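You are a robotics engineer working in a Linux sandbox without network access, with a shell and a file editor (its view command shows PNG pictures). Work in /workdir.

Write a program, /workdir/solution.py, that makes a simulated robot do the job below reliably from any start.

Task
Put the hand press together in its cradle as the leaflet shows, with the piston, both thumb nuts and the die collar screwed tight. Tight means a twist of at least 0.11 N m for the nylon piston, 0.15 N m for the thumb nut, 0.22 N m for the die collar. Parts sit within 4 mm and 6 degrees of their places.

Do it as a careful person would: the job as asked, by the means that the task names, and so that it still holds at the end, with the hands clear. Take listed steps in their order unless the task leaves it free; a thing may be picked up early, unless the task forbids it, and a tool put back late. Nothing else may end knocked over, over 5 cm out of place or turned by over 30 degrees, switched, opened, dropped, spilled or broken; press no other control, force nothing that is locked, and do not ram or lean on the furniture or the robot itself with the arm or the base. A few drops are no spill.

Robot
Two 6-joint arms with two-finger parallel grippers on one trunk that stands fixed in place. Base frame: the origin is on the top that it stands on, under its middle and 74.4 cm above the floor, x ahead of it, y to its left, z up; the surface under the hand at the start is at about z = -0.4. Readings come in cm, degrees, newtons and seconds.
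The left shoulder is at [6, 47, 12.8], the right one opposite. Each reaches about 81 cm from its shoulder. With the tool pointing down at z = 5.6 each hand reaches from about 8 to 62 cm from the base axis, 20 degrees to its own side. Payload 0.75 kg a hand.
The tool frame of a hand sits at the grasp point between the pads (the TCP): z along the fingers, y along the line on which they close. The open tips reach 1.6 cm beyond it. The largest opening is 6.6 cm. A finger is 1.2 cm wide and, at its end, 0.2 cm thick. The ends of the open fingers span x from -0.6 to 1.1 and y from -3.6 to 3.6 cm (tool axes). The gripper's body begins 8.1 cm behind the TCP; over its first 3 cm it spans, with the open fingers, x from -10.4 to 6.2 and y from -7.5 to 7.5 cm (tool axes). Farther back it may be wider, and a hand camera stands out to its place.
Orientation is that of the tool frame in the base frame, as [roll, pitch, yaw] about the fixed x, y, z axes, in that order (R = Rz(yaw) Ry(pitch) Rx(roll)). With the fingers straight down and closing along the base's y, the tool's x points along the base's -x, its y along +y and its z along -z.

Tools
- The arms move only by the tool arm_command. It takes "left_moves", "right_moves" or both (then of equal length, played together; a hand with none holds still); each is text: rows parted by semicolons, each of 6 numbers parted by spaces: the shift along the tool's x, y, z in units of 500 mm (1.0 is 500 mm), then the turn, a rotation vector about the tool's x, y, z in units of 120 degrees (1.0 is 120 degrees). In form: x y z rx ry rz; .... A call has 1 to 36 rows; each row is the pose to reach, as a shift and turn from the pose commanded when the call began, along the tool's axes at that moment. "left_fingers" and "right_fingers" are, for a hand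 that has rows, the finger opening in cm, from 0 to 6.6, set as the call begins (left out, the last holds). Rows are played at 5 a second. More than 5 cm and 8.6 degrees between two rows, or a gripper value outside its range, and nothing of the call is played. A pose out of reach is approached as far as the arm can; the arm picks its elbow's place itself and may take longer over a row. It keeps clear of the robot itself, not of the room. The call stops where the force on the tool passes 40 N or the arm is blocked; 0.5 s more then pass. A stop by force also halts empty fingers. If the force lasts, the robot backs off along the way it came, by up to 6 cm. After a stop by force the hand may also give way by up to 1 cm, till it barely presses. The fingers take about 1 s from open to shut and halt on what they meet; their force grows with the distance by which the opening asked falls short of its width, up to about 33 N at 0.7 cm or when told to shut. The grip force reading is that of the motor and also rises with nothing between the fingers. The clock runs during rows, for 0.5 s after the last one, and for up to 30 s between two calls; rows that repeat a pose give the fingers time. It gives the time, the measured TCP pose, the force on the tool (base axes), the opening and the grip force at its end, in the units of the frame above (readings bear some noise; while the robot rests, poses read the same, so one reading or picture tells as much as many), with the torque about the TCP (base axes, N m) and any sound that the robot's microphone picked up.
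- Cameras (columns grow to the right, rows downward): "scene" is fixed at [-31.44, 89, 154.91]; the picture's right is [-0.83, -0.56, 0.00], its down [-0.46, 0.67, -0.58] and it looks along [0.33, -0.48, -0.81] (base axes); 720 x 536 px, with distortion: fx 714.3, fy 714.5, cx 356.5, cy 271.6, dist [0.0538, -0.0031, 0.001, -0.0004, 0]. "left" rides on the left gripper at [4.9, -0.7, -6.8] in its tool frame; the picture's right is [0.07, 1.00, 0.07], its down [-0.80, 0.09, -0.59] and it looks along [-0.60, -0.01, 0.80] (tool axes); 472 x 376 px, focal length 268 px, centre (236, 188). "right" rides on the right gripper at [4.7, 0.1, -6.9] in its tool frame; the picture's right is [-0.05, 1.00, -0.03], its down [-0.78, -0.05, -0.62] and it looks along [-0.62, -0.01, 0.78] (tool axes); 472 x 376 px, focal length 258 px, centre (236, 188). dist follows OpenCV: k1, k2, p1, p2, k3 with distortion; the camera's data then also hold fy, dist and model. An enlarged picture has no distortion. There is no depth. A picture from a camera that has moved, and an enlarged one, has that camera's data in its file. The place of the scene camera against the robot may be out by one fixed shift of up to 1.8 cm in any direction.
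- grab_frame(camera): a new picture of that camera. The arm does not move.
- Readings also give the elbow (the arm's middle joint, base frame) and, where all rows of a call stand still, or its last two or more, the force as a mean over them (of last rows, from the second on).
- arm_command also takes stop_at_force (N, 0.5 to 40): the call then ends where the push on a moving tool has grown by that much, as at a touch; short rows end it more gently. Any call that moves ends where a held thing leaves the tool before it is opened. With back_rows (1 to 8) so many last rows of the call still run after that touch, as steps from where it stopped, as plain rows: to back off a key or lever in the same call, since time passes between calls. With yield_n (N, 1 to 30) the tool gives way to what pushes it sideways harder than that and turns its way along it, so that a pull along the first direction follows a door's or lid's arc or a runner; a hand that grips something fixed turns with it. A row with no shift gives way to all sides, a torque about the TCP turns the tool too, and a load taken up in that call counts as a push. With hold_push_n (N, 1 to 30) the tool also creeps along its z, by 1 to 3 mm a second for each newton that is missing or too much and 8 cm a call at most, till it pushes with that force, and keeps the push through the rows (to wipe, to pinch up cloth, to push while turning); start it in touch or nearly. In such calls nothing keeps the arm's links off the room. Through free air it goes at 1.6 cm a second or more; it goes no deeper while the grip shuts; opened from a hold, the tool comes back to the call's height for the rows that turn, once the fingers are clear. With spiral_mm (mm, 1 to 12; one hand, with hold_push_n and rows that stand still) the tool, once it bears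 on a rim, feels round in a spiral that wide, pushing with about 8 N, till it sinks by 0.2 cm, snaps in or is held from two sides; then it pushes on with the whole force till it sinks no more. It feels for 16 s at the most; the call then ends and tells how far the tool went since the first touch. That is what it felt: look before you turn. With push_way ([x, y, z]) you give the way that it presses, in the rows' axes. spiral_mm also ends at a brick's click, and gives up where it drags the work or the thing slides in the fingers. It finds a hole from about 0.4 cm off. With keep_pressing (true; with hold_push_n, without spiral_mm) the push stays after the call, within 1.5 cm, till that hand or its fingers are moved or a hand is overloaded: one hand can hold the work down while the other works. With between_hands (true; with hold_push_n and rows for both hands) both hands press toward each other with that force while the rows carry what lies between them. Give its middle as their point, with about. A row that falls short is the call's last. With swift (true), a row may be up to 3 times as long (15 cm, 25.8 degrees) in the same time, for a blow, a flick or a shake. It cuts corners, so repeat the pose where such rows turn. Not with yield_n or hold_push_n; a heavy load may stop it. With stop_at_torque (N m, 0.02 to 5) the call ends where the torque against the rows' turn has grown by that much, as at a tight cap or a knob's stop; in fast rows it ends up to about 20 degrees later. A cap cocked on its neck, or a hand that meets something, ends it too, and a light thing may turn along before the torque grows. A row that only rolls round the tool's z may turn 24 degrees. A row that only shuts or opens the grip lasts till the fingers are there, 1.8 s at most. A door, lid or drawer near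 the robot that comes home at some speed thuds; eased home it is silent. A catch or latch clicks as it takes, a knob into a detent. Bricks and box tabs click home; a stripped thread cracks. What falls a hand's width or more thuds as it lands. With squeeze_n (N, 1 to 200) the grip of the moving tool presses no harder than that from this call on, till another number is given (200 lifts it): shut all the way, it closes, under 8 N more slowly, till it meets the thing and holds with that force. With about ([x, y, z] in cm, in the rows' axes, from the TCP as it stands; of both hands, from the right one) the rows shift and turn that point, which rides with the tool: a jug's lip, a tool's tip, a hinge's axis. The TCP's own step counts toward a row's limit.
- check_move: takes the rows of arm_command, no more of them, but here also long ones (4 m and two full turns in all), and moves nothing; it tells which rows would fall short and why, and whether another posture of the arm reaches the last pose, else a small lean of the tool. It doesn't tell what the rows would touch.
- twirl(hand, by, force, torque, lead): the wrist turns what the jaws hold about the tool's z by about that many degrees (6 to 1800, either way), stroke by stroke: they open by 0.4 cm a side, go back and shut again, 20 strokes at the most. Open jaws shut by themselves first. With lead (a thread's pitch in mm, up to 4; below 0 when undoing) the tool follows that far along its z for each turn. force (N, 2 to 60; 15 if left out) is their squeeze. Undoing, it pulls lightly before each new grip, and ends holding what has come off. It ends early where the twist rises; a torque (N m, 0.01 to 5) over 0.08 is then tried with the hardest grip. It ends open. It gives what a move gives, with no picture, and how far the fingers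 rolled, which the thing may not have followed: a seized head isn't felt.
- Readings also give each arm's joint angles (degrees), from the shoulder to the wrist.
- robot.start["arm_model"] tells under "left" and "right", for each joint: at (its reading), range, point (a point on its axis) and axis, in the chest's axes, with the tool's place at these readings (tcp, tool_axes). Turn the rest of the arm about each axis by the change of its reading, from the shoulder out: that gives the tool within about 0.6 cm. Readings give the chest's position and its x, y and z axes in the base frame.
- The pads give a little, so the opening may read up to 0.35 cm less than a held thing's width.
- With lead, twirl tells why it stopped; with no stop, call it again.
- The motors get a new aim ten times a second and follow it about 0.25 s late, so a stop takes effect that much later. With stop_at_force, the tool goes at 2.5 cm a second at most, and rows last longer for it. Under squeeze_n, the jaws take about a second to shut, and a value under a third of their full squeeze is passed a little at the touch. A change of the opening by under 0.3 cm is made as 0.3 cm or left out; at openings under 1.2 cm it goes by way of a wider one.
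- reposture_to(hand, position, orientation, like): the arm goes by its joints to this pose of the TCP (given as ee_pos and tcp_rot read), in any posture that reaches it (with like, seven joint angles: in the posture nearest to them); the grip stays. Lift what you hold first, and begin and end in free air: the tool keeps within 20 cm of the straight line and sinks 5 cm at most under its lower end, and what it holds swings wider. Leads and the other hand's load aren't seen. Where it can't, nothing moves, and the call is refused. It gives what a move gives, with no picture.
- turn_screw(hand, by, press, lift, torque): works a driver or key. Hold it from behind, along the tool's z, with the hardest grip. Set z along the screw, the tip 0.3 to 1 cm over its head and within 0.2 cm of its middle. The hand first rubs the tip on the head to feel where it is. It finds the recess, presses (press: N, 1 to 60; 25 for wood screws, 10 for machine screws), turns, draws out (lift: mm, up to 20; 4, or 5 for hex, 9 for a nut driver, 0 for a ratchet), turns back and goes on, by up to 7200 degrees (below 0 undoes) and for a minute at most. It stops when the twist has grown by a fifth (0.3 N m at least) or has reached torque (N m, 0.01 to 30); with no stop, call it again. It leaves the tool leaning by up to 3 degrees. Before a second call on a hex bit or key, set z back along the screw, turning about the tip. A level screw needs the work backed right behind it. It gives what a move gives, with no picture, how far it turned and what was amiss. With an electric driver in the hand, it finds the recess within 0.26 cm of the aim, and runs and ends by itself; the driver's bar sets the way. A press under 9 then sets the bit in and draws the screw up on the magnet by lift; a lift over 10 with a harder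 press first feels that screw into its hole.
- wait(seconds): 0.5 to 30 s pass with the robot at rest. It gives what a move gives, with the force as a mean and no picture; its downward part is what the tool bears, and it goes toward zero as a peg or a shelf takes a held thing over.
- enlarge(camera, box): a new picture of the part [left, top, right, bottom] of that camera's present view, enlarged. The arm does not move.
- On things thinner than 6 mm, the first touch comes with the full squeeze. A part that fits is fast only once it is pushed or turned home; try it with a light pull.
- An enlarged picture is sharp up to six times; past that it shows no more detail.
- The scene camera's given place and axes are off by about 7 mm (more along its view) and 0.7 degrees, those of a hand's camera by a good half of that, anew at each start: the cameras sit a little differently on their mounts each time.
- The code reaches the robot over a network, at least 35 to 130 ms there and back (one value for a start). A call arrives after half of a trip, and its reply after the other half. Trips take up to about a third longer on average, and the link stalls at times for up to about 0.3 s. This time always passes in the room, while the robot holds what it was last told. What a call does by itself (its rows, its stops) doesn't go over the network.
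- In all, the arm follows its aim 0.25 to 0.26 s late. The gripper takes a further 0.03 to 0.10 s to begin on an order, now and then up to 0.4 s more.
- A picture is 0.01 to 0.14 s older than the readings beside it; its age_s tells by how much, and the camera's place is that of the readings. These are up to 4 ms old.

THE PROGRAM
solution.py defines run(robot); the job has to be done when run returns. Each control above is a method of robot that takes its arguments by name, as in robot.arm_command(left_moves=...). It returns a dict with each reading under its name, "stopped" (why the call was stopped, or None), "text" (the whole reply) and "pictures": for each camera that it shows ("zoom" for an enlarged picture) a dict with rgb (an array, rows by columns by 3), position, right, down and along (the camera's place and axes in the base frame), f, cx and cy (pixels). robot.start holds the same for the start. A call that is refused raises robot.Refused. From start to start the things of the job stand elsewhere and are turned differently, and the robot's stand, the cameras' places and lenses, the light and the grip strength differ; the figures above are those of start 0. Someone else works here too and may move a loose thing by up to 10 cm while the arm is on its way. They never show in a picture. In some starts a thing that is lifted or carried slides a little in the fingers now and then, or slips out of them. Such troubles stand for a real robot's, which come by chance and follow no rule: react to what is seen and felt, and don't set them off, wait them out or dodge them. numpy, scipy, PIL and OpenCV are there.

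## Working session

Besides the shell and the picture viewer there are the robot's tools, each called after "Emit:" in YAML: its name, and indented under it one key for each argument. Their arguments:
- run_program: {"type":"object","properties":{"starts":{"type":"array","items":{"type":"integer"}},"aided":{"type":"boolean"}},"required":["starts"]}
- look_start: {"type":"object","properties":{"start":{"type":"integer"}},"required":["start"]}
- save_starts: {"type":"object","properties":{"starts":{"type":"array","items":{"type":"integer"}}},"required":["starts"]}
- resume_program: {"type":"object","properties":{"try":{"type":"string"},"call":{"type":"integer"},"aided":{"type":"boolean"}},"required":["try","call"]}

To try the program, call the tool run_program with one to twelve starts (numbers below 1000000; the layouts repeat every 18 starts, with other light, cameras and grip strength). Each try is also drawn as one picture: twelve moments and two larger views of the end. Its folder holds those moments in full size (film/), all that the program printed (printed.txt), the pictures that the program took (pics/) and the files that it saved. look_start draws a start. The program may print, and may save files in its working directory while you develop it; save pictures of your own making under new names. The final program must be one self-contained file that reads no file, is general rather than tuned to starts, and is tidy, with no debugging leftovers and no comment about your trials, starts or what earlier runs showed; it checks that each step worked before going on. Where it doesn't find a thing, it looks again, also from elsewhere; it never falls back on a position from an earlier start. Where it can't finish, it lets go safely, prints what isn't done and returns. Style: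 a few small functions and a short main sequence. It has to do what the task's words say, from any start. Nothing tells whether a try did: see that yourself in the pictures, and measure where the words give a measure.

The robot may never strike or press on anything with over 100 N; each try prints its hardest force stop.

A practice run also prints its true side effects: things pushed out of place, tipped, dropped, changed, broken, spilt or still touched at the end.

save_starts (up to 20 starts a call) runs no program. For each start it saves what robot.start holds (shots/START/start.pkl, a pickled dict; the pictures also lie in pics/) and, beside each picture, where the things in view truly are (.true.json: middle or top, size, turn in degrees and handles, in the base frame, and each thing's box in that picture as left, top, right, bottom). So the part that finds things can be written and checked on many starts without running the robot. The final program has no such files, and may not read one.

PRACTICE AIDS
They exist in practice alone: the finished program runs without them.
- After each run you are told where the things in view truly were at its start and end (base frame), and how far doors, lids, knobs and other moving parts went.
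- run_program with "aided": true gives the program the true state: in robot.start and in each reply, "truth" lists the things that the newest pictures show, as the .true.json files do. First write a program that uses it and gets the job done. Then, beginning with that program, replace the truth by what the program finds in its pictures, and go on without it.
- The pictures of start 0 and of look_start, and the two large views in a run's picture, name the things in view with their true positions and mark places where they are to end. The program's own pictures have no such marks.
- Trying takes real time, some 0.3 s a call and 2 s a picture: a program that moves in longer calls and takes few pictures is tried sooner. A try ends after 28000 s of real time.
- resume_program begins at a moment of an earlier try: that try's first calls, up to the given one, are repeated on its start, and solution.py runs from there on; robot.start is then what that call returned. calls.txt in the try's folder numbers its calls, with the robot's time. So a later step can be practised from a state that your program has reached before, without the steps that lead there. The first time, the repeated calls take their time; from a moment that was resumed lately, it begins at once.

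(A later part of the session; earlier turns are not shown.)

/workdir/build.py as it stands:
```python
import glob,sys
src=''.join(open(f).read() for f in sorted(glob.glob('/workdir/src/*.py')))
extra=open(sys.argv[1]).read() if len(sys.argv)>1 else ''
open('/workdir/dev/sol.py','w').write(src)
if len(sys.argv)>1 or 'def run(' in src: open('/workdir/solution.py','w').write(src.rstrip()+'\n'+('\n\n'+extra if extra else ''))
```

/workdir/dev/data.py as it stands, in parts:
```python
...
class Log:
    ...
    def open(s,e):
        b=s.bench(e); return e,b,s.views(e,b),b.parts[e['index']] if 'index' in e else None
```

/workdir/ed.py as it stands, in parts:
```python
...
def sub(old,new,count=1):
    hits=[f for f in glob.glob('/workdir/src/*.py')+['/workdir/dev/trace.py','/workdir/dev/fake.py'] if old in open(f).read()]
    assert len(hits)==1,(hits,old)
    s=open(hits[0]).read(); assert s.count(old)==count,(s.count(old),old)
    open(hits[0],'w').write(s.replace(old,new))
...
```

```bash
cd /workdir && sed -n 860,1240p solution.py
```

```text
    joints = arm.solve(B, spare=0)
    if abs(joints - arm.joints)[:5].max() < 3 and arm.opening > WIDE - 0.3:
        arm.roll(-arm.sign * joints[5] - arm.wrist)
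    else:
        arm.travel(joints, None if arm.load else WIDE)
    if gap(arm.tool, target) > 1:
        arm.move(target)


# ---------------------------------------------------------------- looking

# Tool poses over an arm's own side of the bench: x, y and z, then yaw, roll and pitch.
LOOKOUTS = [(24, 45, 25, 30, 0, 12), (33, 45, 19, 60, 12, 0), (42, 46, 24, -20, -12, 5), (40, 42, 20, 45, 0, -12),
            (27, 40, 18, -60, 0, -12), (22, 36, 27, 0, 15, 15), (38, 32, 18, -10, -15, -10), (30, 28, 26, -75, 0, 10),
            (19, 24, 20, 10, -15, 0), (33, 16, 24, 50, 12, 8), (27, 10, 18, -80, 15, -10), (18, 8, 24, -10, 0, 12),
            (26, 0, 19, 30, -12, 0), (33, 6, 20, -35, 10, -15), (30, 20, 22, 100, 0, 0)]
WHOLE_BENCH = (0, -72), (74, 72)
SMALL_PARTS = ("barrel", "piston", "collar", "nut", "nut", "die")
GLIMPSED = 0.28


def lookouts(arm, near):
    """The arm's poses for wide views, turned toward a place if one is given."""
    for x, y, z, yaw, roll, pitch in LOOKOUTS:
        place = np.array([x, arm.sign * y, z])
        if near is None:
            yield pose(place, rz(arm.sign * yaw) @ rx(arm.sign * roll) @ ry(pitch) @ DOWN)
        else:
            pitch = np.clip(32 - heading((z + 7, norm((near - place)[:2]) + 5)), -10, 20)
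            yield pose(place, rz(heading(near - place)) @ ry(pitch) @ DOWN)


def scan(bench, near=None):
    """Wide views of the whole bench, or a few of one place."""
    stands = [(arm, T) for arm in bench.arms for T in lookouts(arm, near)
              if arm.solve(T, spare=3) is not None and bench.room(arm, T) > 2]
    if near is not None:
        order = np.argsort([norm(T[:3, 3] - near) for _, T in stands])
        stands = [stands[k] for k in sorted(order[:7])]
    views = []
    for arm, T in stands:
        go(bench, arm, T)
        views.append(arm.wide_view())
    return views


def survey(bench):
    """Calibrates the arms and finds everything on the bench."""
    for arm in bench.arms[::-1]:
        park(bench, arm)
    views = scan(bench)
    table = bench.table = calibrate(bench.arms, views)
    chart = Map(views, *WHOLE_BENCH, 0.45)
    parts = [search("cradle", None, [table], chart, [])]
    size = parts[0].size
    for name in ("dark bar", "pale bar"):
        parts.append(search(name, size, [table, table + 2], chart, parts))
    dark, pale = parts[1].pose, parts[2].pose
    along = dark[:3, 0] + pale[:3, 0] * np.sign(dark[:3, 0] @ pale[:3, 0])
    fixtures = [Thing("robot", pose(UP * table), 1),
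                Thing("rack", pose(np.r_[(dark + pale)[:2, 3] / 2, table], rz(heading(along))), 1)]
    for name in ("leaflet", "board"):
        fixtures.append(search(name, size if name == "board" else 1, [table], chart, parts + fixtures[1:]))
    chart = Map(views, fixtures[-1].middle[:2] - 27, fixtures[-1].middle[:2] + 27, 0.15)
    for name in SMALL_PARTS:
        parts.append(search(name, size, [table, table + 0.8], chart, parts + fixtures[::2]))
    bench.fixtures, bench.parts, bench.press = fixtures, parts, parts[:1]


def viewpoints(bench, arm, thing):
    """Up to three tool poses from which the hand's camera sees the thing from different sides."""
    top, way_round = thing.outer(thing.shape.corners)[:, 2].max(), np.copysign(1, arm.wrist)
    over = np.r_[thing.middle[:2], max(top + 4, thing.middle[2] + 0.75 * thing.radius)]
    for turns in ((-120, -90, -150, -60, -35), (0, 15, -15), (120, 90, 150, 60, 35)):
        for back, rise, turn in itertools.product((0, 4, 8, 12), (0, 3, 6), turns):
            T = pose(over + UP * rise, rz(arm.bearing(over) + way_round * turn) @ DOWN) @ pose((back, 0, 0))
            if arm.solve(T) is not None and bench.room(arm, T) > 2 and crossing(bench, arm, T):
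                yield T
                break


def perforation(die, view, z):
    """How strongly small dark spots show on the die's face at this height."""
    grid = np.mgrid[-0.9:0.9:61j, -0.9:0.9:61j, z:z:1j].reshape(3, 61, 61).T
    face = cv2.remap(log_image(view.rgb, 1.5).mean(2), view.project(die.outer(grid)).astype(np.float32), None, cv2.INTER_LINEAR)
    closings = [cv2.morphologyEx(face, cv2.MORPH_CLOSE, np.ones(stroke)) for stroke in ((1, 9), (9, 1))]
    return np.percentile((np.minimum(*closings) - face)[norm(grid[..., :2], axis=2) < 0.8], 94)


def upside_down(die, views):
    """Whether the die's holes show on what was taken for its plain face."""
    votes = 0
    for view in views:
        facing = unit(die.inner(view.eye) - die.shape.middle)[2]
        if abs(facing) > 0.3:
            votes += facing * np.sign(perforation(die, view, 1.4 * (facing > 0)) - 0.1)
    return votes < 0


def measured(bench, thing, views, any_way_up=False):
    """The thing fitted to close views. A loose part may lie in another way than it seemed to."""
    others = [other for other in bench.parts
              if other is not thing and norm(other.middle - thing.middle) < other.radius + thing.radius + 3]
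    lean = 1 if thing in bench.press else 8
    terms = views, [0.5, 0.5, 0.3, lean, lean, lean, 0.001], [0.8, 0.5, 0.3, 0.2, 0.15, 0.15]
    best = fit(thing, *terms, others)
    if best.match < 0.55 and thing not in bench.press[1:]:
        shifts = [0.8 * rz(angle)[:, 0] for angle in range(0, 360, 45)] + [0.8 * UP, -0.8 * UP]
        best = improved(best, [moved(thing.pose, shift) for shift in shifts], 0.05, *terms, others=others)
    if best.match < 0.55 and thing.name == "barrel":
        best = improved(best, [thing.pose @ pose(turn=rz(turn)) for turn in range(15, 180, 15)], 0.05, *terms, others=others)
    if any_way_up and (best.match < 0.6 or tilt(best.pose) > 5 and thing.name != "piston"):
        guesses = guesses_for(thing.name, thing.size, [thing.bottom])
        best = improved(best, [moved(g.pose, best.middle * (1, 1, 0)) for g in guesses], 0.03, *terms, others=others)
    if any_way_up and thing.name in SQUAT:
        waist = best.outer(thing.hold[1])
        flipped = fit(best.at(moved(best.pose, turn=180 * best.pose[:3, 0], about=waist)), *terms, others)
        if upside_down(best, views) if thing.name == "die" else flipped.match > best.match:
            return flipped
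    return best


def update(bench, thing, T):
    """Takes note of a thing's pose. The cradle takes along what stands in it, and the fitted parts slide in it as one."""
    change = T @ inv(thing.pose)
    slide = pose((apply(change, thing.middle) - thing.middle) * (1, 1, 0))
    for part in list(filter(bench.on_press, bench.parts[1:])) if thing in bench.press else []:
        part.pose = (change if thing is bench.cradle else slide) @ part.pose
    thing.pose = T


def glimpse(bench, arm, thing, leeway):
    """Checks from where the hand is that a thing, unless it is hidden, is still in its place. Returns it as seen."""
    seen = measured(bench, thing, [arm.view_of(thing)])
    if 0 < seen.match < GLIMPSED or norm((seen.middle - thing.middle)[:2]) > leeway:
        raise Trouble(f"the {thing.name} has moved")
    return seen


def seek(bench, thing, everywhere):
    """Searches for a thing around the place where it was last seen or over the whole bench, and on top of the press."""
    def around(place, reach, floors):
        corners = np.clip((place[:2] - reach, place[:2] + reach), *WHOLE_BENCH)
        chart = Map(views, *corners, 0.15 if thing.name in SMALL_PARTS else 0.45)
        return search(thing.name, thing.size, floors, chart, known, thing.misses)

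    known, heights = bench.fixtures[::2], [0]
    if thing not in bench.press:
        known += [part for part in bench.parts
                  if part is not thing and part.name in (ROUND if part in bench.press else SMALL_PARTS)]
        heights += [0.8, 2, 2.74 * thing.size]
    views = scan(bench, None if everywhere else thing.middle)
    seen = around(thing.middle, np.inf if everywhere else 16 + thing.radius, bench.table + np.array(heights))
    tops = [part.outer(UP * BAR) for part in bench.press if part.name.endswith("bar")]
    if tops and seen.match < 0.55:
        seen = max(seen, around(tops[-1], 13, tops[-1][2:]), key=lambda found: found.match)
    if not thing.doubts(seen):
        update(bench, thing, seen.pose)


def find(bench, arm, wanted):
    """Measures a thing from close by, after the cradle if it stands in that.

    If one of them has gone it is searched for, or no longer counts as fitted, and the caller has to plan anew.
    """
    views = {thing: [] for thing in (bench.cradle if bench.on_press(wanted) else wanted, wanted)}
    for T in viewpoints(bench, arm, wanted):
        go(bench, arm, T)
        for thing in views:
            views[thing].append(arm.view_of(thing))
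    for thing in views:
        seen = measured(bench, thing, views[thing], thing.name in SMALL_PARTS and not bench.on_press(thing))
        fitted, buried = thing in bench.press[1:], bench.cradle.shape.distance(bench.cradle.inner(seen.middle)) < 0
        if thing.doubts(seen) or buried or fitted and norm(seen.middle - thing.middle) > 0.6:
            thing.misses.append(thing.middle)
            if not fitted:
                seek(bench, thing, everywhere=len(thing.misses) % 2 == 0)
            elif thing is bench.press[-1]:
                bench.press.pop()
            raise Trouble(f"the {thing.name} was not where it was expected")
        thing.misses = []
        update(bench, thing, seen.pose)


# ---------------------------------------------------------------- choosing grips and places

PAD_X = 0.33
HOVER = 2.5


def width(part):
    return part.hold[0] * part.size


def grips(part, leans=(0,), shifts=(0,), twist=0):
    """Tool poses in the part's frame. Some of them have the fingers level, however the part lies."""
    _, place, depth = part.hold
    spins = (0, 180) if part.name in MIDDLE_GRIPS else heading(part.pose[2]) + np.arange(0, 360, 30)
    hand = pose(turn=rx(180) @ rz(twist)) @ pose((-PAD_X, 0, -depth))
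    return [pose(turn=rz(spin)) @ pose((place + UP * shift) * part.size, ry(lean)) @ hand
            for lean in leans for spin in spins for shift in shifts]


def ranked(options, cost):
    """The options that can be done, the easiest first."""
    costs = [cost(option) for option in options]
    return [options[k] for k in np.argsort(costs) if costs[k] < np.inf]


def cramp(tool, room):
    """A cost for the clearances of the hand's points; infinite where it would hit something or lie too flat."""
    room = room - (np.arange(len(room)) < len(PALM))
    if room.min() < -0.15 or tool[2, 2] > -0.35:
        return np.inf
    return (np.minimum(room - 0.8, 0) ** 2).sum() + 2 * (1 + tool[2, 2]) + (180 - tilt(tool)) / 30


def strain(bench, arm, part, T, grip, rise=HOVER + 2):
    """How awkward it is to come down with this grip to the part at the pose T."""
    tool = T @ grip
    joints = arm.solve(tool) if tool[2, 2] < 0 else None
    if joints is None or arm.solve(raised(tool, rise), spare=5) is None:
        return np.inf
    points, floor = apply(tool, hand_points(width(part) + 1)), min(bench.table, part.at(T).bottom)
    room = np.minimum.reduce([bench.distances(points + UP * h, part) for h in (0, 2)] + [points[:, 2] - floor])
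    posture = 30 * max(0, arm.stretch(raised(tool, rise)) - 0.86) + abs(joints[3]) / 100 + abs(joints[5]) / 300
    return cramp(tool, room) + posture + 2 * sum(gap(tool, tried) < 1 for tried in bench.grips_tried)


def seat_strain(bench, arm, step, seat, grip):
    return strain(bench, arm, step.part, raised(seat, step.rest), grip, step.entry - step.rest + HOVER)


def builder_for(bench, step):
    """The arm that is to bring the part to its seat. Passing the part over is worth it for an easier reach."""
    def cost(arm):
        easiest = min(seat_strain(bench, arm, step, seat, grip) for seat in step.seats()[:2] for grip in grips(step.part))
        return easiest + 1.5 * bench.nearest_arms(step.part).index(arm)

    arms = ranked(bench.arms, cost)
    if not arms:
        raise Trouble(f"neither arm reaches the seat of the {step.part.name}")
    return arms[0]


def mounting_grip(bench, arm, step, T):
    """The easiest grip with which the arm takes the part from the pose T to its seat, if there is one."""
    for grip in ranked(grips(step.part.at(T)), lambda grip: strain(bench, arm, step.part, T, grip)):
        if any(seat_strain(bench, arm, step, seat, grip) < np.inf for seat in step.seats()) and arm.allows(T @ grip):
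            return grip
    return None


def resting_poses(bench, part, grip):
    """How this grip can leave the part on the bench: as upright as it can. Pairs of cost and pose."""
    axis = unit(grip[:3, 1 if abs(grip[2, 1]) < 0.7 else 0] * (1, 1, 0))
    poses = [resting(part.name, part.size, rot(axis * angle), bench.table).pose
             for angle in (0, -14, 14, -90, 90, -100, 100, 180)]
    hand = hand_points(width(part))
    options = [(tilt(T) / 2 + cramp(T @ grip, apply(T @ grip, hand)[:, 2] - bench.table), T) for T in poses]
    return ranked(options, lambda option: option[0])


def staging_grips(bench, arm, part, T):
    """The grips with which the arm can take the part from the pose T and set it down again, the best first."""
    def cost(grip):
        taking = strain(bench, arm, part, T, grip) if abs((T @ grip)[2, 1]) < 0.3 else np.inf
        rests = resting_poses(bench, part, grip) if taking < np.inf else []
        return taking + rests[0][0] if rests else np.inf

    leans = [0] + [side * lean for lean in (20, 35, 45, 55, 65, 90, 140, 145) for side in (1, -1)]
    shifts = {"piston": (0, -1.2, -2.4), "nut": (0, -0.2)}.get(part.name, (0,))
    by_sides = grips(part.at(T), leans if part.name in SMALL_PARTS else [0], shifts)
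    by_faces = grips(part.at(T), (90, -90), twist=90) if part.name in SQUAT else []
    return (grip for grip in ranked(by_sides + by_faces, cost) if arm.allows(T @ grip))


def free_place(bench, arm, taker, part, grip, suits):
    """A pose for the part on the bare bench that the arm reaches with this grip and that suits the next taker."""
    def reached(T):
        return (bench.distances(apply(T, part.shape.points[::4] * part.size), part).min() > 2.5
                and strain(bench, arm, part, T, grip, rise=8) < np.inf and arm.allows(T @ grip, berth=11.5))

    spots = np.mgrid[12:48:3, -42:43:3, 0:1].reshape(3, -1).T
    room = bench.distances(spots + UP * bench.table, part)
    used = sum(norm((spots - tried[:3, 3])[:, :2], axis=1) < 5 for tried in bench.grips_tried)
    cost = norm(spots - part.middle, axis=1) / 20 + (norm(spots, axis=1) < 14) + used - room
    for _, rest in resting_poses(bench, part, grip):
        stretch = sum(np.maximum(abs(norm(spots - a.pivots[0], axis=1) - 33) - 10, 0) ** 2
                      for a in (arm, taker if tilt(rest) < 45 else arm))
        order = np.argsort(cost + stretch / 40)
        poses = (pose(spot, rz(arm.bearing(spot) + yaw + 90 - heading((rest @ grip)[:3, 1]))) @ rest
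                 for spot in spots[order[room[order] > 3]][:40] for yaw in (0, 30, -30, 60, -60, 90, -90, 130, -130))
        for T in itertools.islice(filter(reached, poses), 120 if tilt(rest) < 45 else 25):
            if suits(T):
                return T
    return None


# ---------------------------------------------------------------- handling

def check_load(arm):
    """Measures how the part sits in the hand, and returns by how much that has changed, mainly sideways."""
    part = arm.load
    if arm.opening < EMPTY:
        raise Trouble(f"the {part.name} is not in the {arm.side} hand")
    pad = arm.tool @ pose((PAD_X, 0, part.hold[2]))
    terms = [arm.view_of(part)], [0.15, 0.05, 0.1, 0.7, 4, 1, 0.001], [0.6, 0.4, 0.2, 0.15, 0.15]
    seen = fit(part, *terms, frame=pad)
    if seen.match < (0.55 if part.name in ROUND else 0.8):
        slips = [pose(turn=ry(side * angle)) for side in (1, -1) for angle in (2, 4, 8, 13, 20, 30)]
        slips += [pose(0.6 * ry(angle)[:, 0]) for angle in range(0, 360, 45)] + [pose(z * UP) for z in (1.2, 1.8)]
        seen = improved(seen, [pad @ slip @ inv(pad) @ part.pose for slip in slips], 0.08, *terms, frame=pad)
    change = norm((seen.pose - part.pose)[:3, 3] * (1, 1, 0.15))
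    part.pose, part.match, arm.held = seen.pose, seen.match, inv(arm.tool) @ seen.pose
    return change


def sink(arm, depth, force=9):
    """Slowly straight down, by this much or till the tool is held up. Tells whether it got there."""
    goal, lag = arm.tool[2, 3] - depth, 0
    while (left := arm.tool[2, 3] - goal) > 0.05:
        before, step = arm.tool, np.clip(left, 0.15, 0.4 if arm.push < 7 else 0.2)
        arm.follow(line(before, raised(before, -step), 0.21))
        short = step - before[2, 3] + arm.tool[2, 3]
        lag += short
        if arm.push > (force if short > step / 2 else 32) or lag > 1 + force / 5:
            return False
    return True


def relax(arm):
    """Takes the pressure off a tool that is held up, without lifting it."""
    for _ in range(15):
        if arm.push > 4:
            arm.move(raised(arm.tool, 0.1 + arm.push / 50), pace=0.2)


def stir(arm, radius=0.4):
    """A small spiral, out and back in, which lets a hole find the rim under it."""
    arm.follow([moved(arm.tool, radius * np.sin(np.pi * k / 32) * rz(45 * k)[:, 0]) for k in range(33)])


def home_in(arm, target, tip, tolerance=0.05):
    """Comes down to a tool pose, again and again with a corrected aim, till this point of the tool is in place."""
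    start = moved(target, 2 * UP + unit(np.cross(UP, target[:3, 3] - arm.pivots[0])))
    run_up = line(target, start, 0.6)[1:] + line(start, raised(target, 1.6), 0.3) + line(raised(target, 1.6), target, 0.2)
    arm.move(raised(target, 0.6), pace=0.4)
    arm.move(raised(arm.tool, (target - arm.tool)[2, 3]), pace=0.2)
    miss = turn = np.zeros(3)
    for attempt in range(10):
        arm.follow([moved(target, 0.75 * miss, turn / 2, apply(target, tip))] + run_up)
        miss, turn = apply(arm.tool, tip) - apply(target, tip), rotvec(arm.tool @ inv(target))
        if max(norm(miss[:2]), abs(miss[2]) / 5, abs(turn[2]) / 10) < tolerance * (1 + attempt / 10):
            return


def take_hold(bench, arm, part, grip, squeeze):
    tool, pad = part.pose @ grip, (PAD_X, 0, part.hold[2])
    bench.grips_tried.append(tool)
    go(bench, arm, raised(tool, HOVER + 2))
    arm.grip(width(part) + 1)
    home_in(arm, raised(tool, HOVER + 0.3), pad, 0.13)
    glimpse(bench, arm, part, 0.4)
    sink(arm, (apply(arm.tool, pad) - apply(tool, pad))[2])
    miss = apply(arm.tool, pad) - apply(tool, pad)
    if norm(miss[:2]) > 0.45 or miss[2] > 0.25:
        raise Trouble(f"the fingers did not get round the {part.name}")
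    relax(arm)
    arm.grip(0, squeeze)
    arm.load, arm.held = part, inv(arm.tool) @ part.pose
    arm.held[1, 3] -= (arm.held @ grip)[1, 3]


def pick(bench, arm, part, grip):
    """Lifts the part. A bar that tips in the fingers is put back, to be taken at its middle instead."""
    take_hold(bench, arm, part, grip, squeeze=200)
    tool, held = arm.tool, arm.held
    arm.move(raised(tool, 3), pace=0.8)
    withdraw(bench, arm)
    check_load(arm)
```

```bash
cd /workdir && sed -n 1240,1590p solution.py
```

```text
    check_load(arm)
    if MIDDLE_GRIPS.get(part.name, part.hold) != part.hold and abs(rotvec(arm.held @ inv(held))[1]) > 1.6:
        sink(arm, (arm.tool - tool)[2, 3])
        release(bench, arm)
        part.pose, part.hold = tool @ held, MIDDLE_GRIPS[part.name]
        raise Trouble(f"the {part.name} tips in the fingers")


def release(bench, arm):
    relax(arm)
    part, arm.load = arm.load, None
    arm.grip(max(arm.opening, width(part)) + 0.8)
    withdraw(bench, arm)


def set_down(bench, arm, taker, suits):
    """Leaves the part in the hand on the bare bench."""
    def hover(T):
        return raised(T @ inv(arm.held), HOVER + 0.5)

    part = arm.load
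    withdraw(bench, arm)
    place = free_place(bench, arm, taker, part, inv(arm.held), lambda T: suits(T) and crossing(bench, arm, hover(T)))
    if place is None:
        raise Trouble(f"there is no place for the {part.name}")
    go(bench, arm, hover(place))
    check_load(arm)
    arm.move(raised(place @ inv(arm.held), 1), pace=0.4)
    sink(arm, part.pose[2, 3] - place[2, 3] + 0.6)
    release(bench, arm)
    if tilt(place) < 45:
        upright = resting(part.name, part.size, rz(heading(part.pose[:3, 0])), bench.table).pose
        part.pose = moved(upright, part.middle * (1, 1, 0))


def lower(bench, arm, step, aside):
    """Tries to bring the part in the hand down onto its seat, and tells whether it went on."""
    seats = ranked(step.seats(), lambda seat: seat_strain(bench, arm, step, seat, inv(arm.held)))
    if not seats or abs(arm.opening - width(step.part)) > 0.55:
        raise Trouble(f"the {step.part.name} sits too awkwardly in the hand")
    aim = moved(seats[0], np.r_[aside, step.entry + 0.4])
    go(bench, arm, raised(aim @ inv(arm.held), HOVER - 0.4))
    check_load(arm)
    if step.part.match < GLIMPSED:
        raise Trouble(f"the {step.part.name} has slid in the hand")
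    glimpse(bench, arm, bench.cradle, 1)
    home_in(arm, aim @ inv(arm.held), arm.held[:3, 3])
    if check_load(arm) > 0.1:
        return False
    for height in sorted({max(step.entry - 1.5, step.rest), step.rest}, reverse=True):
        for stirs_left in (2, 1, 0):
            if sink(arm, step.height() - height + 0.15) or step.height() < height + 0.25 or not stirs_left:
                break
            stir(arm)
        check_load(arm)
        if step.height() > height + 0.35:
            return False
    return True


def skew(bench, part):
    """The turn that would bring a part level and into line with the cradle."""
    yaw = heading(part.pose[:3, 0])
    return rotvec(rz(yaw + wrapped(heading(bench.cradle.pose[:3, 0]) - yaw, 180)) @ part.pose[:3, :3].T)


def square_up(bench, arm):
    """Turns the part in the hand about its own axis into line with the cradle, and levels it."""
    for _ in range(3):
        check_load(arm)
        turn, axis = skew(bench, arm.load), arm.load.pose[:3, 3]
        rise = np.cross(np.radians(turn), arm.tool[:3, 3] - axis)[2]
        if abs(turn[2]) < 0.6 and abs(rise) < 0.25:
            return
        arm.settle(moved(arm.tool, UP * rise, UP * turn, axis), 0.06 + arm.load.radius / 200)


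def straighten(bench, arm, part, tolerance):
    """Brings the barrel, or the bar on it, into line, so that the bar will pass the studs and the cradle's posts."""
    for _ in range(3):
        options = ranked(grips(part), lambda grip: strain(bench, arm, part, part.pose, grip))
        if abs(skew(bench, part)[2]) < tolerance or not options:
            return
        take_hold(bench, arm, part, options[0], squeeze=6)
        try:
            square_up(bench, arm)
        finally:
            release(bench, arm)
        find(bench, arm, part)


def mount(bench, arm, step):
    part = step.part
    for aside in ((0, 0), (0, 0), (0.13, 0), (-0.13, 0), (0, 0.13), (0, -0.13)):
        if lower(bench, arm, step, aside):
            if step.push_fit:
                arm.grip(0, squeeze=4)
                stir(arm)
            if step.push_fit or part.name == "barrel":
                relax(arm)
                square_up(bench, arm)
            release(bench, arm)
            part.pose = min((raised(seat, step.rest) for seat in step.seats()), key=lambda T: gap(T, part.pose))
            part.hold = GRIPS[part.name]
            return
    raise Trouble(f"the {part.name} does not go on")


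def press_home(bench, arm, step):
    """Pushes the bar down with a fingertip on either side of the barrel, after working it free if it is caught on a stud."""
    bar = step.part
    straighten(bench, arm, bar, 1.3)
    yaw = arm.bearing(bar.middle) + wrapped(heading(bar.pose[:3, 1]) - arm.bearing(bar.middle), 180)
    tool = pose(bar.outer((0, 0, BAR)), rz(yaw) @ DOWN) @ pose((-PAD_X, 0, -2))
    go(bench, arm, raised(tool, 2))
    home_in(arm, tool, (PAD_X, 0, 1.6), 0.08)
    try:
        for _ in range(3):
            if 1 < step.height() < 3.5 and not sink(arm, (arm.tool - tool)[2, 3] + 1.2, force=22):
                stir(arm, 1.3)
        sink(arm, (arm.tool - tool)[2, 3] + step.height() + 0.8, force=29)
        relax(arm)
    finally:
        bar.pose = raised(bar.pose, np.clip((arm.tool - tool)[2, 3] + 0.4, -step.height(), 0))


def tighten(arm, enough):
    """Turns on in small steps with the hardest grip till the twist is enough, and returns the most that it felt."""
    def twist():
        arm.roll(2.9)
        return arm.twist

    idle = np.mean([twist() for _ in range(4)])
    arm.grip(0)
    twists, most = [twist() for _ in range(2)], 0
    while len(twists) < 11 and most < enough:
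        twists.append(twist())
        most = max(most, np.median(twists[-3:]) - idle)
    return most


def follow_thread(bench, arm, step, height):
    """Notes where the part stands between the open fingers, since the press may shift under the strokes."""
    part, place = step.part, step.part.hold[1]
    part.pose = raised(step.seats()[0], max(height, 0))
    shift = glimpse(bench, arm, part, 0.7).outer(place) - part.outer(place)
    update(bench, step.base, moved(step.base.pose, shift * (1, 1, 0)))
    if norm(apply(inv(arm.tool), part.outer(place))[:2]) > 0.6:
        raise Trouble(f"the {part.name} is not between the fingers")
    return part.outer(place)


def screw(bench, arm, step):
    """Runs the part down its thread stroke by stroke till it resists, then tightens it."""
    part, (_, place, depth) = step.part, step.part.hold
    height, clear, centre = step.height(), width(part) + 0.8, part.outer(place)
    first, last, depth = -155, 155, depth - 0.5
    if step.aside:
        # Beside the barrel, the fingers have room only while the gap between them faces it.
        first, last = wrapped(arm.bearing(centre) - heading(step.base.middle - centre), 180) + np.array([-35, 35])
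        depth += 0.45
    tool = pose(centre + UP * depth, rz(arm.bearing(centre) - first) @ DOWN)
    go(bench, arm, raised(tool, 5.5))
    arm.grip(clear)
    home_in(arm, raised(tool, 3.8), UP, 0.12)
    sink(arm, arm.tool[2, 3] - tool[2, 3])
    step.engaged, resisted, twists = True, False, [0, 0]
    while height > -0.5 and len(twists) < 14:
        tool[:3, 3] = follow_thread(bench, arm, step, height) + UP * depth
        arm.roll(first - arm.wrist)
        arm.nudge(moved(tool, turn=UP * rotvec(arm.tool @ inv(tool))[2]))
        try:
            if resisted:
                twists.append(tighten(arm, step.torque + 0.04))
                if twists[-1] > step.torque + 0.04 or min(twists[-3:]) > step.torque:
                    return
            arm.grip(0, squeeze=180 * step.torque)
            resisted = arm.roll(last - arm.wrist, pace=10, stop_at_torque=0.06 + 0.45 * step.torque)
        finally:
            arm.grip(clear)
        height -= step.pitch * (arm.wrist - first) / 360
    raise Trouble(f"the {part.name} does not come tight")


# ---------------------------------------------------------------- the job

ATTEMPTS = 15


class Step:
    """A part and its seat on a base: `level` above the cradle's foot, and `aside` from the base's axis.

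    Coming down, the part first touches at the height `entry` above its seat and stops by itself at `rest`.
    """

    def __init__(self, cradle, part, base, level, entry, rest=0.0, aside=0.0, pitch=0.0, torque=0.0, push_fit=False):
        self.cradle, self.part, self.base, self.level, self.aside = cradle, part, base, level, aside
        self.entry, self.rest = entry * part.size, rest * part.size
        self.pitch, self.torque, self.push_fit = pitch, torque, push_fit
        self.engaged, self.attempts = False, 0

    def seats(self):
        """The seated pose, in each of the turns that come to the same."""
        level = self.cradle.outer(UP * self.level)
        mouth = self.base.outer((self.aside, 0, self.base.inner(level + UP * self.entry)[2]))
        turns = range(0, 360, 30 if self.part.name in ROUND else 180)
        return [pose(np.r_[mouth[:2], level[2]], rz(heading(self.cradle.pose[:3, 0]) + turn)) for turn in turns]

    def height(self):
        return self.part.pose[2, 3] - self.seats()[0][2, 3]

    def within(self, height):
        """Whether the part sits squarely over its seat, no higher than this."""
        T, turnable = inv(self.seats()[0]) @ self.part.pose, self.part.name in ROUND
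        in_line = turnable or abs(wrapped(heading(T[:3, 0]), 180)) < 15
        level = tilt(T) < (8 if turnable or height > 1 else 3)
        return in_line and level and norm(T[:2, 3]) < (0.8 if self.engaged else 0.5) and -0.35 < T[2, 3] < height

    def begun(self):
        if self.engaged and norm((self.part.pose - self.seats()[0])[:2, 3]) < 1:
            return True
        return self.within(self.rest + 0.5 if self.pitch or self.push_fit else 0.25)


def leaflet_steps(bench):
    """The steps in the leaflet's order. The first nut is gone over again once the second has drawn the bar down."""
    cradle, dark, pale, barrel, piston, collar, *nuts, die = bench.parts
    first_nut, second_nut = (Step(cradle, nut, barrel, 8.28, entry=1.19, rest=0.42, aside=x, pitch=0.08, torque=0.15)
                             for nut, x in zip(nuts, (STUD_X, -STUD_X)))
    return [Step(cradle, pale, cradle, 4.12, entry=4.96),
            Step(cradle, piston, pale, 5.44, entry=1.22, rest=0.42, pitch=0.11, torque=0.11),
            Step(cradle, barrel, pale, 6.75, entry=5.27),
            Step(cradle, dark, barrel, 7.08, entry=5.88, rest=5.7, push_fit=True),
            first_nut, second_nut, first_nut,
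            Step(cradle, die, barrel, 12.48, entry=0.48, rest=0.2),
            Step(cradle, collar, die, 11.98, entry=1.9, rest=0.45, pitch=0.15, torque=0.22)]


def stage(bench, arm, builder, step):
    """Sets the part where the builder can take it or, failing that, where it can be stood up."""
    part = step.part

    def suits(T):
        if tilt(T) < 45:
            return all(mounting_grip(bench, builder, step, raised(T, height)) is not None for height in (4, 0))
        grip = next(staging_grips(bench, arm, part, T), None)
        return grip is not None and tilt(resting_poses(bench, part, grip)[0][1]) < 45

    find(bench, arm, part)
    for grip in itertools.islice(staging_grips(bench, arm, part, part.pose), 6):
        if free_place(bench, arm, builder, part, grip, suits) is not None:
            pick(bench, arm, part, grip)
            set_down(bench, arm, builder, suits)
            return
    part.hold = GRIPS[part.name]
    raise Trouble(f"there is no way to take hold of the {part.name}")


def fetch(bench, step):
    """Brings the part to its seat or, where no one grip does that, to a better place on the bench."""
    part, builder = step.part, builder_for(bench, step)
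    hides_base = bench.on_press(part) and step.base is not bench.cradle
    if hides_base or mounting_grip(bench, builder, step, part.pose) is None:
        stage(bench, bench.nearest_arms(part)[0], builder, step)
        return
    find(bench, builder, step.base)
    if step.push_fit:
        straighten(bench, builder, step.base, 1)
    find(bench, builder, part)
    grip = mounting_grip(bench, builder, step, part.pose)
    if grip is not None:
        pick(bench, builder, part, grip)
        mount(bench, builder, step)


def finish(bench, step):
    """Presses or screws home a part that has been begun, and tells whether it is then seen in its seat."""
    arm = min(bench.arms, key=lambda arm: norm(step.part.middle - arm.pivots[0]) - 3 * (arm is bench.active))
    find(bench, arm, step.part)
    if not (step.pitch or step.push_fit):
        return step.within(0.25)
    for leeway in (0.15, 0.25, 0.33):
        if not step.begun():
            return False
        (screw if step.pitch else press_home)(bench, arm, step)
        find(bench, arm, step.part)
        if step.within(leeway):
            return True
    if step.push_fit and step.height() > step.rest - 0.5:
        fetch(bench, step)
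    return False


def empty_hands(bench):
    """Sets down whatever a hand still holds."""
    for arm in bench.arms:
        if arm.load:
            arm.grip(0)
            if arm.opening > EMPTY:
                set_down(bench, arm, arm, lambda T: True)
            else:
                arm.load.pose[2, 3] = bench.table
                release(bench, arm)


def attempt(bench, step):
    empty_hands(bench)
    if not step.begun():
        fetch(bench, step)
    if step.begun() and finish(bench, step):
        bench.press.append(step.part)
        bench.grips_tried = []


def assemble(bench, troubles):
    """Works at the first step that is not done, till there is none or one has failed too often."""
    steps = leaflet_steps(bench)
    while len(bench.press) <= len(steps):
        step = steps[len(bench.press) - 1]
        step.attempts += 1
        if step.attempts > ATTEMPTS:
            raise Trouble(f"the {step.part.name} could not be fitted")
        try:
            attempt(bench, step)
        except troubles as trouble:
            print(f"{step.part.name}: {trouble}")


def run(robot):
    bench, troubles = Bench(robot), (Trouble, robot.Refused)
    try:
        survey(bench)
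        assemble(bench, troubles)
        print("The press is put together.")
    except troubles as trouble:
        left = [part.name for part in bench.parts if part not in bench.press]
        print(f"Stopped, as {trouble}. Not fitted: {', '.join(left) or 'all parts'}.")
    for tidy_up in (empty_hands, lambda bench: bench.active and park(bench, bench.active)):
        try:
            tidy_up(bench)
        except troubles as trouble:
            print(f"While clearing the hands: {trouble}.")
```

```bash
cd /workdir && cat ed.py | head -30 && python3 - <<'E'
from ed import sub
sub('''    `match` tells how well its edges showed in the last fit, from 0 to 1; `misses` lists where it was looked for in vain.
    """''','''    `match` tells how well its edges showed in the last fit, from 0 to 1; `misses` lists where it was looked for in vain;
    `hold` is the grip by which it is taken.
    """''')
sub('''TINTS = {"barrel"''','''# How each part's colour differs from the bench's, as weights of red, green and blue.
TINTS = {"barrel"''')
sub('''MIDDLE_GRIPS = {"pale bar"''','''# The same for a bar that is too heavy to be held by its neck.
MIDDLE_GRIPS = {"pale bar"''')
E
python3 build.py && python3 -m pyflakes solution.py; python3 -c "import ast;ast.parse(open('/workdir/solution.py').read())"; grep -n "open(\|pickle\|truth\|_TRIES\|trace" solution.py; cp -r src dev/src_058; free -m
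```

```text
import glob
def sub(old,new,count=1):
    hits=[f for f in glob.glob('/workdir/src/*.py')+['/workdir/dev/trace.py','/workdir/dev/fake.py'] if old in open(f).read()]
    assert len(hits)==1,(hits,old)
    s=open(hits[0]).read(); assert s.count(old)==count,(s.count(old),old)
    open(hits[0],'w').write(s.replace(old,new))
def redef(name,new,indent=''):
    """replace a whole def/class"""
    import re
    pat=re.compile(r'^%s(def|class) %s\b.*?(?=\n+^%s\S|\n+^\S|\n*\Z)'%(indent,name,indent),re.S|re.M)
    hits=[f for f in glob.glob('/workdir/src/*.py') if pat.search(open(f).read())]; assert len(hits)==1,(name,hits)
    s=open(hits[0]).read(); assert len(pat.findall(s))==1,name
    open(hits[0],'w').write(pat.sub(lambda m:new.strip('\n'),s))
               total        used        free      shared  buff/cache   available
Mem:            3984         443        2621          13        1214        3540
Swap:              0           0           0
python3.13: No module named pyflakes
```

Emit:
run_program:
  starts: [330,331,332,333,334,335]

```text
start 330: the program ran to its end; ended at 2447 s after 2045 calls; force stops 0; side effects: none; picture: runs/058_start330/film.png
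truly, at the start (base frame, cm): pale press bar middle [20.8, 16.0, 2.5], turned 126.0 degrees; brass barrel middle [40.6, -40.2, 3.0], turned -109.0 degrees; dark press bar middle [29.8, 22.5, 1.9], turned -54.0 degrees; steel die middle [32.1, -38.7, 0.6], turned 43.0 degrees; nylon piston middle [34.7, -53.9, 0.9], turned 121.0 degrees; thumb nut middle [49.5, -35.4, 0.6], turned 123.0 degrees; thumb nut middle [37.3, -61.4, -0.2], turned -77.0 degrees; die collar middle [45.0, -55.3, 0.7], turned 39.0 degrees; brass parts board middle [42.6, -45.6, 0.2], turned -80.0 degrees; press cradle middle [29.9, -17.3, 3.6], turned -80.0 degrees; ribbed bar board middle [24.9, 19.0, 0.2], turned -54.0 degrees; hand press leaflet middle [61.5, -15.2, 12.4], turned -81.0 degrees
truly, at the end (base frame, cm): pale press bar middle [29.9, -17.3, 4.5], turned 100.0 degrees; brass barrel middle [29.9, -17.4, 8.9], turned -82.0 degrees; dark press bar middle [29.9, -17.4, 6.8], turned -80.0 degrees; steel die middle [29.9, -17.4, 12.2], turned 50.0 degrees; thumb nut middle [29.2, -12.5, 8.2], turned 163.0 degrees; thumb nut middle [30.6, -22.2, 8.2], turned 8.0 degrees; die collar middle [29.9, -17.4, 11.9], turned 112.0 degrees; brass parts board middle [42.6, -45.5, 0.2], turned -80.0 degrees; ribbed bar board middle [24.9, 19.0, 0.2], turned -54.0 degrees; press cradle middle [29.9, -17.3, 3.6], turned -80.0 degrees
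dark bar: the left arm was stopped: stopped in row 4 (left hand): the held thing left the tool; the commanded pose is now the measured one
The press is put together.

start 331: the program ran to its end; ended at 2463 s after 1917 calls; force stops 0; side effects: none; picture: runs/058_start331/film.png
truly, at the start (base frame, cm): pale press bar middle [30.0, 40.1, 3.4], turned 91.0 degrees; brass barrel middle [40.1, -19.6, 3.9], turned -90.0 degrees; dark press bar middle [39.0, 38.4, 2.7], turned -99.0 degrees; steel die middle [35.1, -41.3, 1.6], turned -177.0 degrees; nylon piston middle [46.5, -29.3, 2.2], turned -106.0 degrees; thumb nut middle [48.4, -35.4, 1.6], turned 176.0 degrees; thumb nut middle [45.6, -38.9, 1.6], turned 7.0 degrees; die collar middle [48.1, -42.8, 1.6], turned 48.0 degrees; press cradle middle [29.3, -1.8, 4.7], turned -89.0 degrees; brass parts board middle [38.7, -34.0, 1.2], turned -78.0 degrees; ribbed bar board middle [34.0, 39.3, 1.0], turned -99.0 degrees; hand press leaflet middle [61.0, 1.6, 13.3], turned -85.0 degrees
truly, at the end (base frame, cm): pale press bar middle [29.3, -1.8, 5.6], turned 91.0 degrees; brass barrel middle [29.3, -1.9, 10.3], turned 92.0 degrees; dark press bar middle [29.3, -1.8, 8.1], turned -89.0 degrees; steel die middle [29.3, -1.8, 13.7], turned -123.0 degrees; thumb nut middle [29.5, -7.0, 9.5], turned -154.0 degrees; thumb nut middle [29.1, 3.3, 9.5], turned 130.0 degrees; die collar middle [29.3, -1.9, 13.4], turned 99.0 degrees; ribbed bar board middle [34.0, 39.3, 1.0], turned -99.0 degrees; brass parts board middle [38.6, -34.0, 1.2], turned -79.0 degrees
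nut: the nut has moved
The press is put together.

start 332: the program ran to its end; ended at 3021 s after 2456 calls; force stops 0; side effects: none; picture: runs/058_start332/film.png
truly, at the start (base frame, cm): pale press bar middle [26.6, 45.6, 3.2], turned 80.0 degrees; brass barrel middle [39.6, -19.6, 3.9], turned 116.0 degrees; dark press bar middle [39.1, 42.0, 2.6], turned 102.0 degrees; steel die middle [44.8, -14.1, 1.2], turned 140.0 degrees; nylon piston middle [25.6, -37.2, 1.3], turned -79.0 degrees; thumb nut middle [29.2, -15.6, 1.5], turned 170.0 degrees; thumb nut middle [32.1, -25.6, 1.5], turned -47.0 degrees; press cradle middle [25.0, 8.2, 4.6], turned -87.0 degrees; brass parts board middle [34.4, -21.7, 1.1], turned -87.0 degrees; hand press leaflet middle [57.6, 3.4, 13.3], turned -90.0 degrees; ribbed bar board middle [32.1, 43.9, 1.0], turned -91.0 degrees
truly, at the end (base frame, cm): pale press bar middle [25.0, 8.0, 5.4], turned -87.0 degrees; brass barrel middle [25.0, 8.0, 9.9], turned 92.0 degrees; dark press bar middle [25.0, 8.0, 7.8], turned 93.0 degrees; steel die middle [25.0, 8.0, 13.2], turned 27.0 degrees; thumb nut middle [24.8, 12.9, 9.1], turned -91.0 degrees; thumb nut middle [25.2, 3.0, 9.1], turned 117.0 degrees; die collar middle [25.0, 8.0, 12.9], turned 59.0 degrees; ribbed bar board middle [32.1, 43.9, 1.0], turned -91.0 degrees; brass parts board middle [34.1, -22.0, 1.1], turned -87.0 degrees; pink food colour bottle middle [47.2, -75.7, 40.6], turned -87.0 degrees; press cradle middle [25.0, 8.2, 4.6], turned -87.0 degrees; lid middle [47.2, -75.7, 45.1], turned -87.0 degrees
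The press is put together.

start 333: the program ran to its end; ended at 3065 s after 2525 calls; force stops 0; side effects: none; picture: runs/058_start333/film.png
truly, at the start (base frame, cm): pale press bar middle [23.4, 40.1, 2.5], turned 99.0 degrees; brass barrel middle [38.7, -32.4, 3.1], turned 172.0 degrees; dark press bar middle [31.7, 39.4, 1.9], turned 103.0 degrees; steel die middle [24.2, -22.4, 0.7], turned 66.0 degrees; nylon piston middle [29.6, -39.5, 1.4], turned 18.0 degrees; thumb nut middle [17.3, -22.5, 0.0], turned 92.0 degrees; thumb nut middle [36.7, -38.0, 0.7], turned 140.0 degrees; die collar middle [39.0, -24.8, 0.8], turned 35.0 degrees; brass parts board middle [29.7, -29.3, 0.3], turned -94.0 degrees; press cradle middle [23.3, 3.6, 3.8], turned -93.0 degrees; hand press leaflet middle [56.2, 1.4, 12.5], turned -99.0 degrees; ribbed bar board middle [28.5, 39.9, 0.2], turned -92.0 degrees
truly, at the end (base frame, cm): pale press bar middle [23.4, 3.5, 4.7], turned -93.0 degrees; brass barrel middle [23.4, 3.6, 9.2], turned 85.0 degrees; dark press bar middle [23.3, 3.6, 7.1], turned 86.0 degrees; steel die middle [23.3, 3.7, 12.6], turned 122.0 degrees; thumb nut middle [23.8, 8.6, 8.5], turned 37.0 degrees; thumb nut middle [23.0, -1.4, 8.5], turned 74.0 degrees; die collar middle [23.4, 3.6, 12.3], turned 155.0 degrees; ribbed bar board middle [28.5, 39.9, 0.2], turned -92.0 degrees; brass parts board middle [29.7, -29.3, 0.4], turned -94.0 degrees
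The press is put together.

start 334: the program ran to its end; ended at 3333 s after 2552 calls; force stops 0; side effects: none; picture: runs/058_start334/film.png
truly, at the start (base frame, cm): pale press bar middle [26.2, 51.2, 2.8], turned 92.0 degrees; brass barrel middle [41.5, -8.7, 3.3], turned 88.0 degrees; dark press bar middle [37.6, 51.3, 2.2], turned 95.0 degrees; steel die middle [40.7, -20.8, 0.9], turned 177.0 degrees; nylon piston middle [49.4, -28.4, 1.2], turned -41.0 degrees; thumb nut middle [27.4, -31.7, 0.2], turned -124.0 degrees; thumb nut middle [50.6, -20.8, 0.4], turned 92.0 degrees; die collar middle [42.5, -28.5, 1.0], turned -128.0 degrees; brass parts board middle [39.1, -19.5, 0.6], turned -89.0 degrees; press cradle middle [29.4, 11.4, 3.9], turned -87.0 degrees; ribbed bar board middle [32.6, 51.4, 0.5], turned -89.0 degrees; hand press leaflet middle [62.6, 9.0, 12.7], turned -81.0 degrees
truly, at the end (base frame, cm): pale press bar middle [29.5, 11.2, 4.8], turned -87.0 degrees; brass barrel middle [29.5, 11.3, 9.2], turned 92.0 degrees; dark press bar middle [29.5, 11.3, 7.1], turned 93.0 degrees; steel die middle [29.5, 11.3, 12.5], turned -130.0 degrees; thumb nut middle [29.3, 16.2, 8.5], turned 136.0 degrees; thumb nut middle [29.6, 6.4, 8.5], turned 136.0 degrees; die collar middle [29.5, 11.3, 12.2], turned 114.0 degrees; ribbed bar board middle [32.6, 51.4, 0.5], turned -89.0 degrees; brass parts board middle [39.1, -19.6, 0.6], turned -89.0 degrees; press cradle middle [29.5, 11.2, 3.9], turned -87.0 degrees; pink food colour bottle middle [51.4, -72.5, 40.1], turned -87.0 degrees; lid middle [51.4, -72.5, 44.5], turned -87.0 degrees
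nut: the nut is not between the fingers
nut: the nut is not between the fingers
nut: the nut is not between the fingers
The press is put together.

start 335: the program ran to its end; ended at 2389 s after 1922 calls; force stops 0; side effects: none; picture: runs/058_start335/film.png
truly, at the start (base frame, cm): pale press bar middle [23.7, 37.4, 3.0], turned 98.0 degrees; brass barrel middle [43.2, -22.7, 3.9], turned 85.0 degrees; dark press bar middle [34.4, 36.9, 2.3], turned 74.0 degrees; steel die middle [28.4, -34.7, 1.4], turned 85.0 degrees; nylon piston middle [37.7, -34.9, 2.1], turned -24.0 degrees; thumb nut middle [41.6, -45.0, 1.4], turned 143.0 degrees; thumb nut middle [29.2, -21.8, 1.4], turned 168.0 degrees; die collar middle [29.0, -45.0, 1.4], turned 143.0 degrees; press cradle middle [26.7, -2.2, 4.6], turned -87.0 degrees; ribbed bar board middle [27.4, 37.2, 0.7], turned -95.0 degrees; hand press leaflet middle [58.6, 3.8, 13.0], turned -86.0 degrees; brass parts board middle [35.6, -33.7, 1.0], turned -87.0 degrees
truly, at the end (base frame, cm): pale press bar middle [26.7, -2.3, 5.6], turned -87.0 degrees; brass barrel middle [26.7, -2.2, 10.4], turned 92.0 degrees; dark press bar middle [26.7, -2.2, 8.1], turned 93.0 degrees; steel die middle [26.7, -2.2, 14.0], turned -152.0 degrees; thumb nut middle [26.9, -7.5, 9.6], turned 143.0 degrees; thumb nut middle [26.5, 3.1, 9.6], turned 172.0 degrees; die collar middle [26.7, -2.2, 13.6], turned -74.0 degrees; ribbed bar board middle [27.4, 37.2, 0.7], turned -95.0 degrees; brass parts board middle [35.6, -33.7, 1.0], turned -87.0 degrees
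The press is put together.
```

View /workdir/runs/058_start334/film.png

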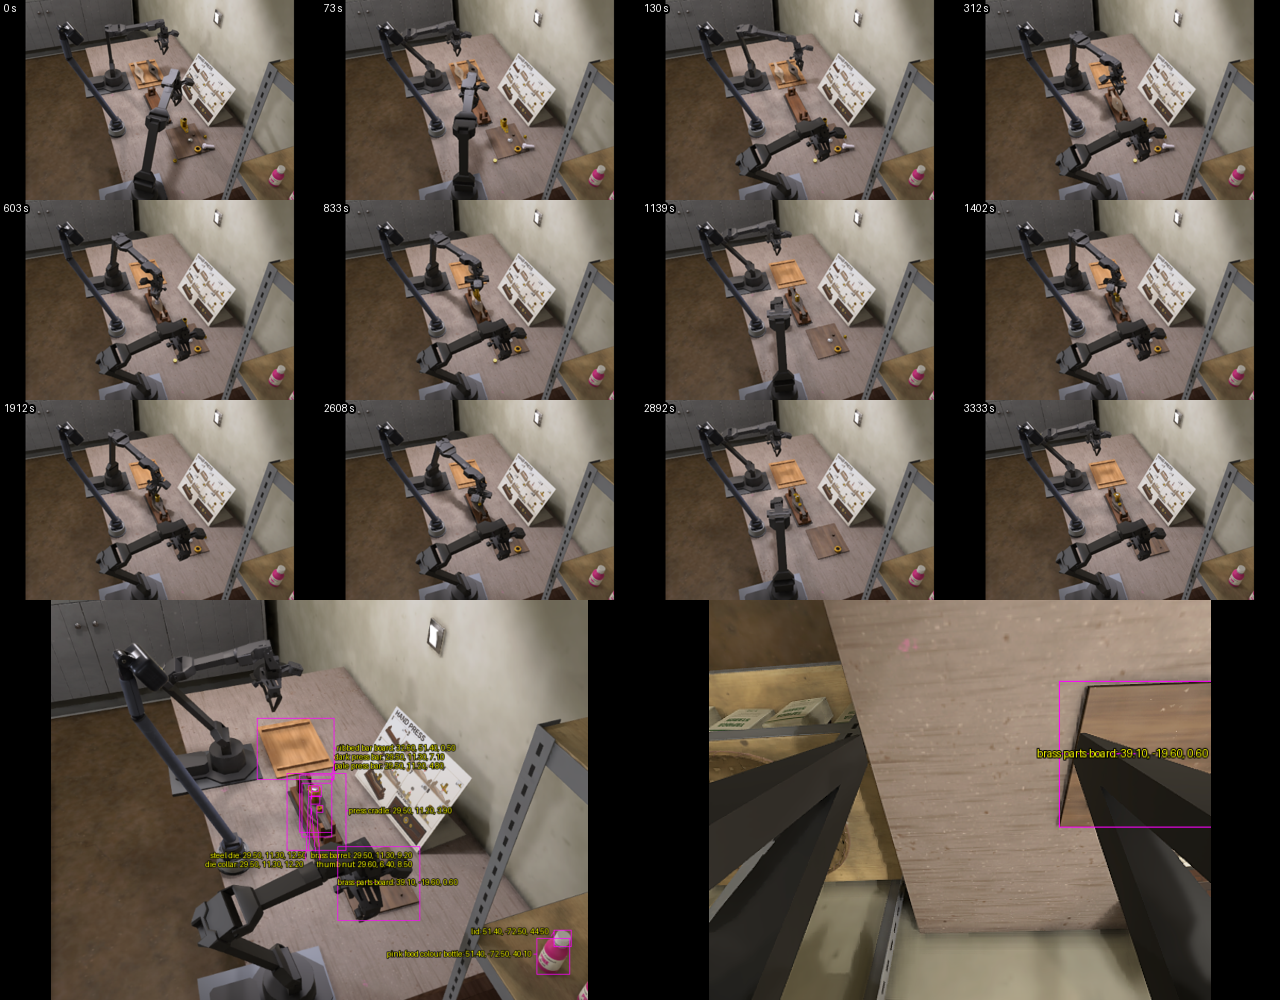

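```bash
cd /workdir && cp solution.py dev/solution_058.py; ls runs/058_start334; head -5 runs/058_start334/calls.txt; cat runs/058_start334/printed.txt; df -h /workdir | tail -1; du -sh runs
```

```text
calls.txt
film
film.png
pics
printed.txt
solution.py
1 3.2 s arm_command
2 8.9 s arm_command
3 11.3 s arm_command
4 11.5 s enlarge
5 11.6 s enlarge
nut: the nut is not between the fingers
nut: the nut is not between the fingers
nut: the nut is not between the fingers
The press is put together.
/dev/vda        252G   27G   55G  33% /
25G	runs
```

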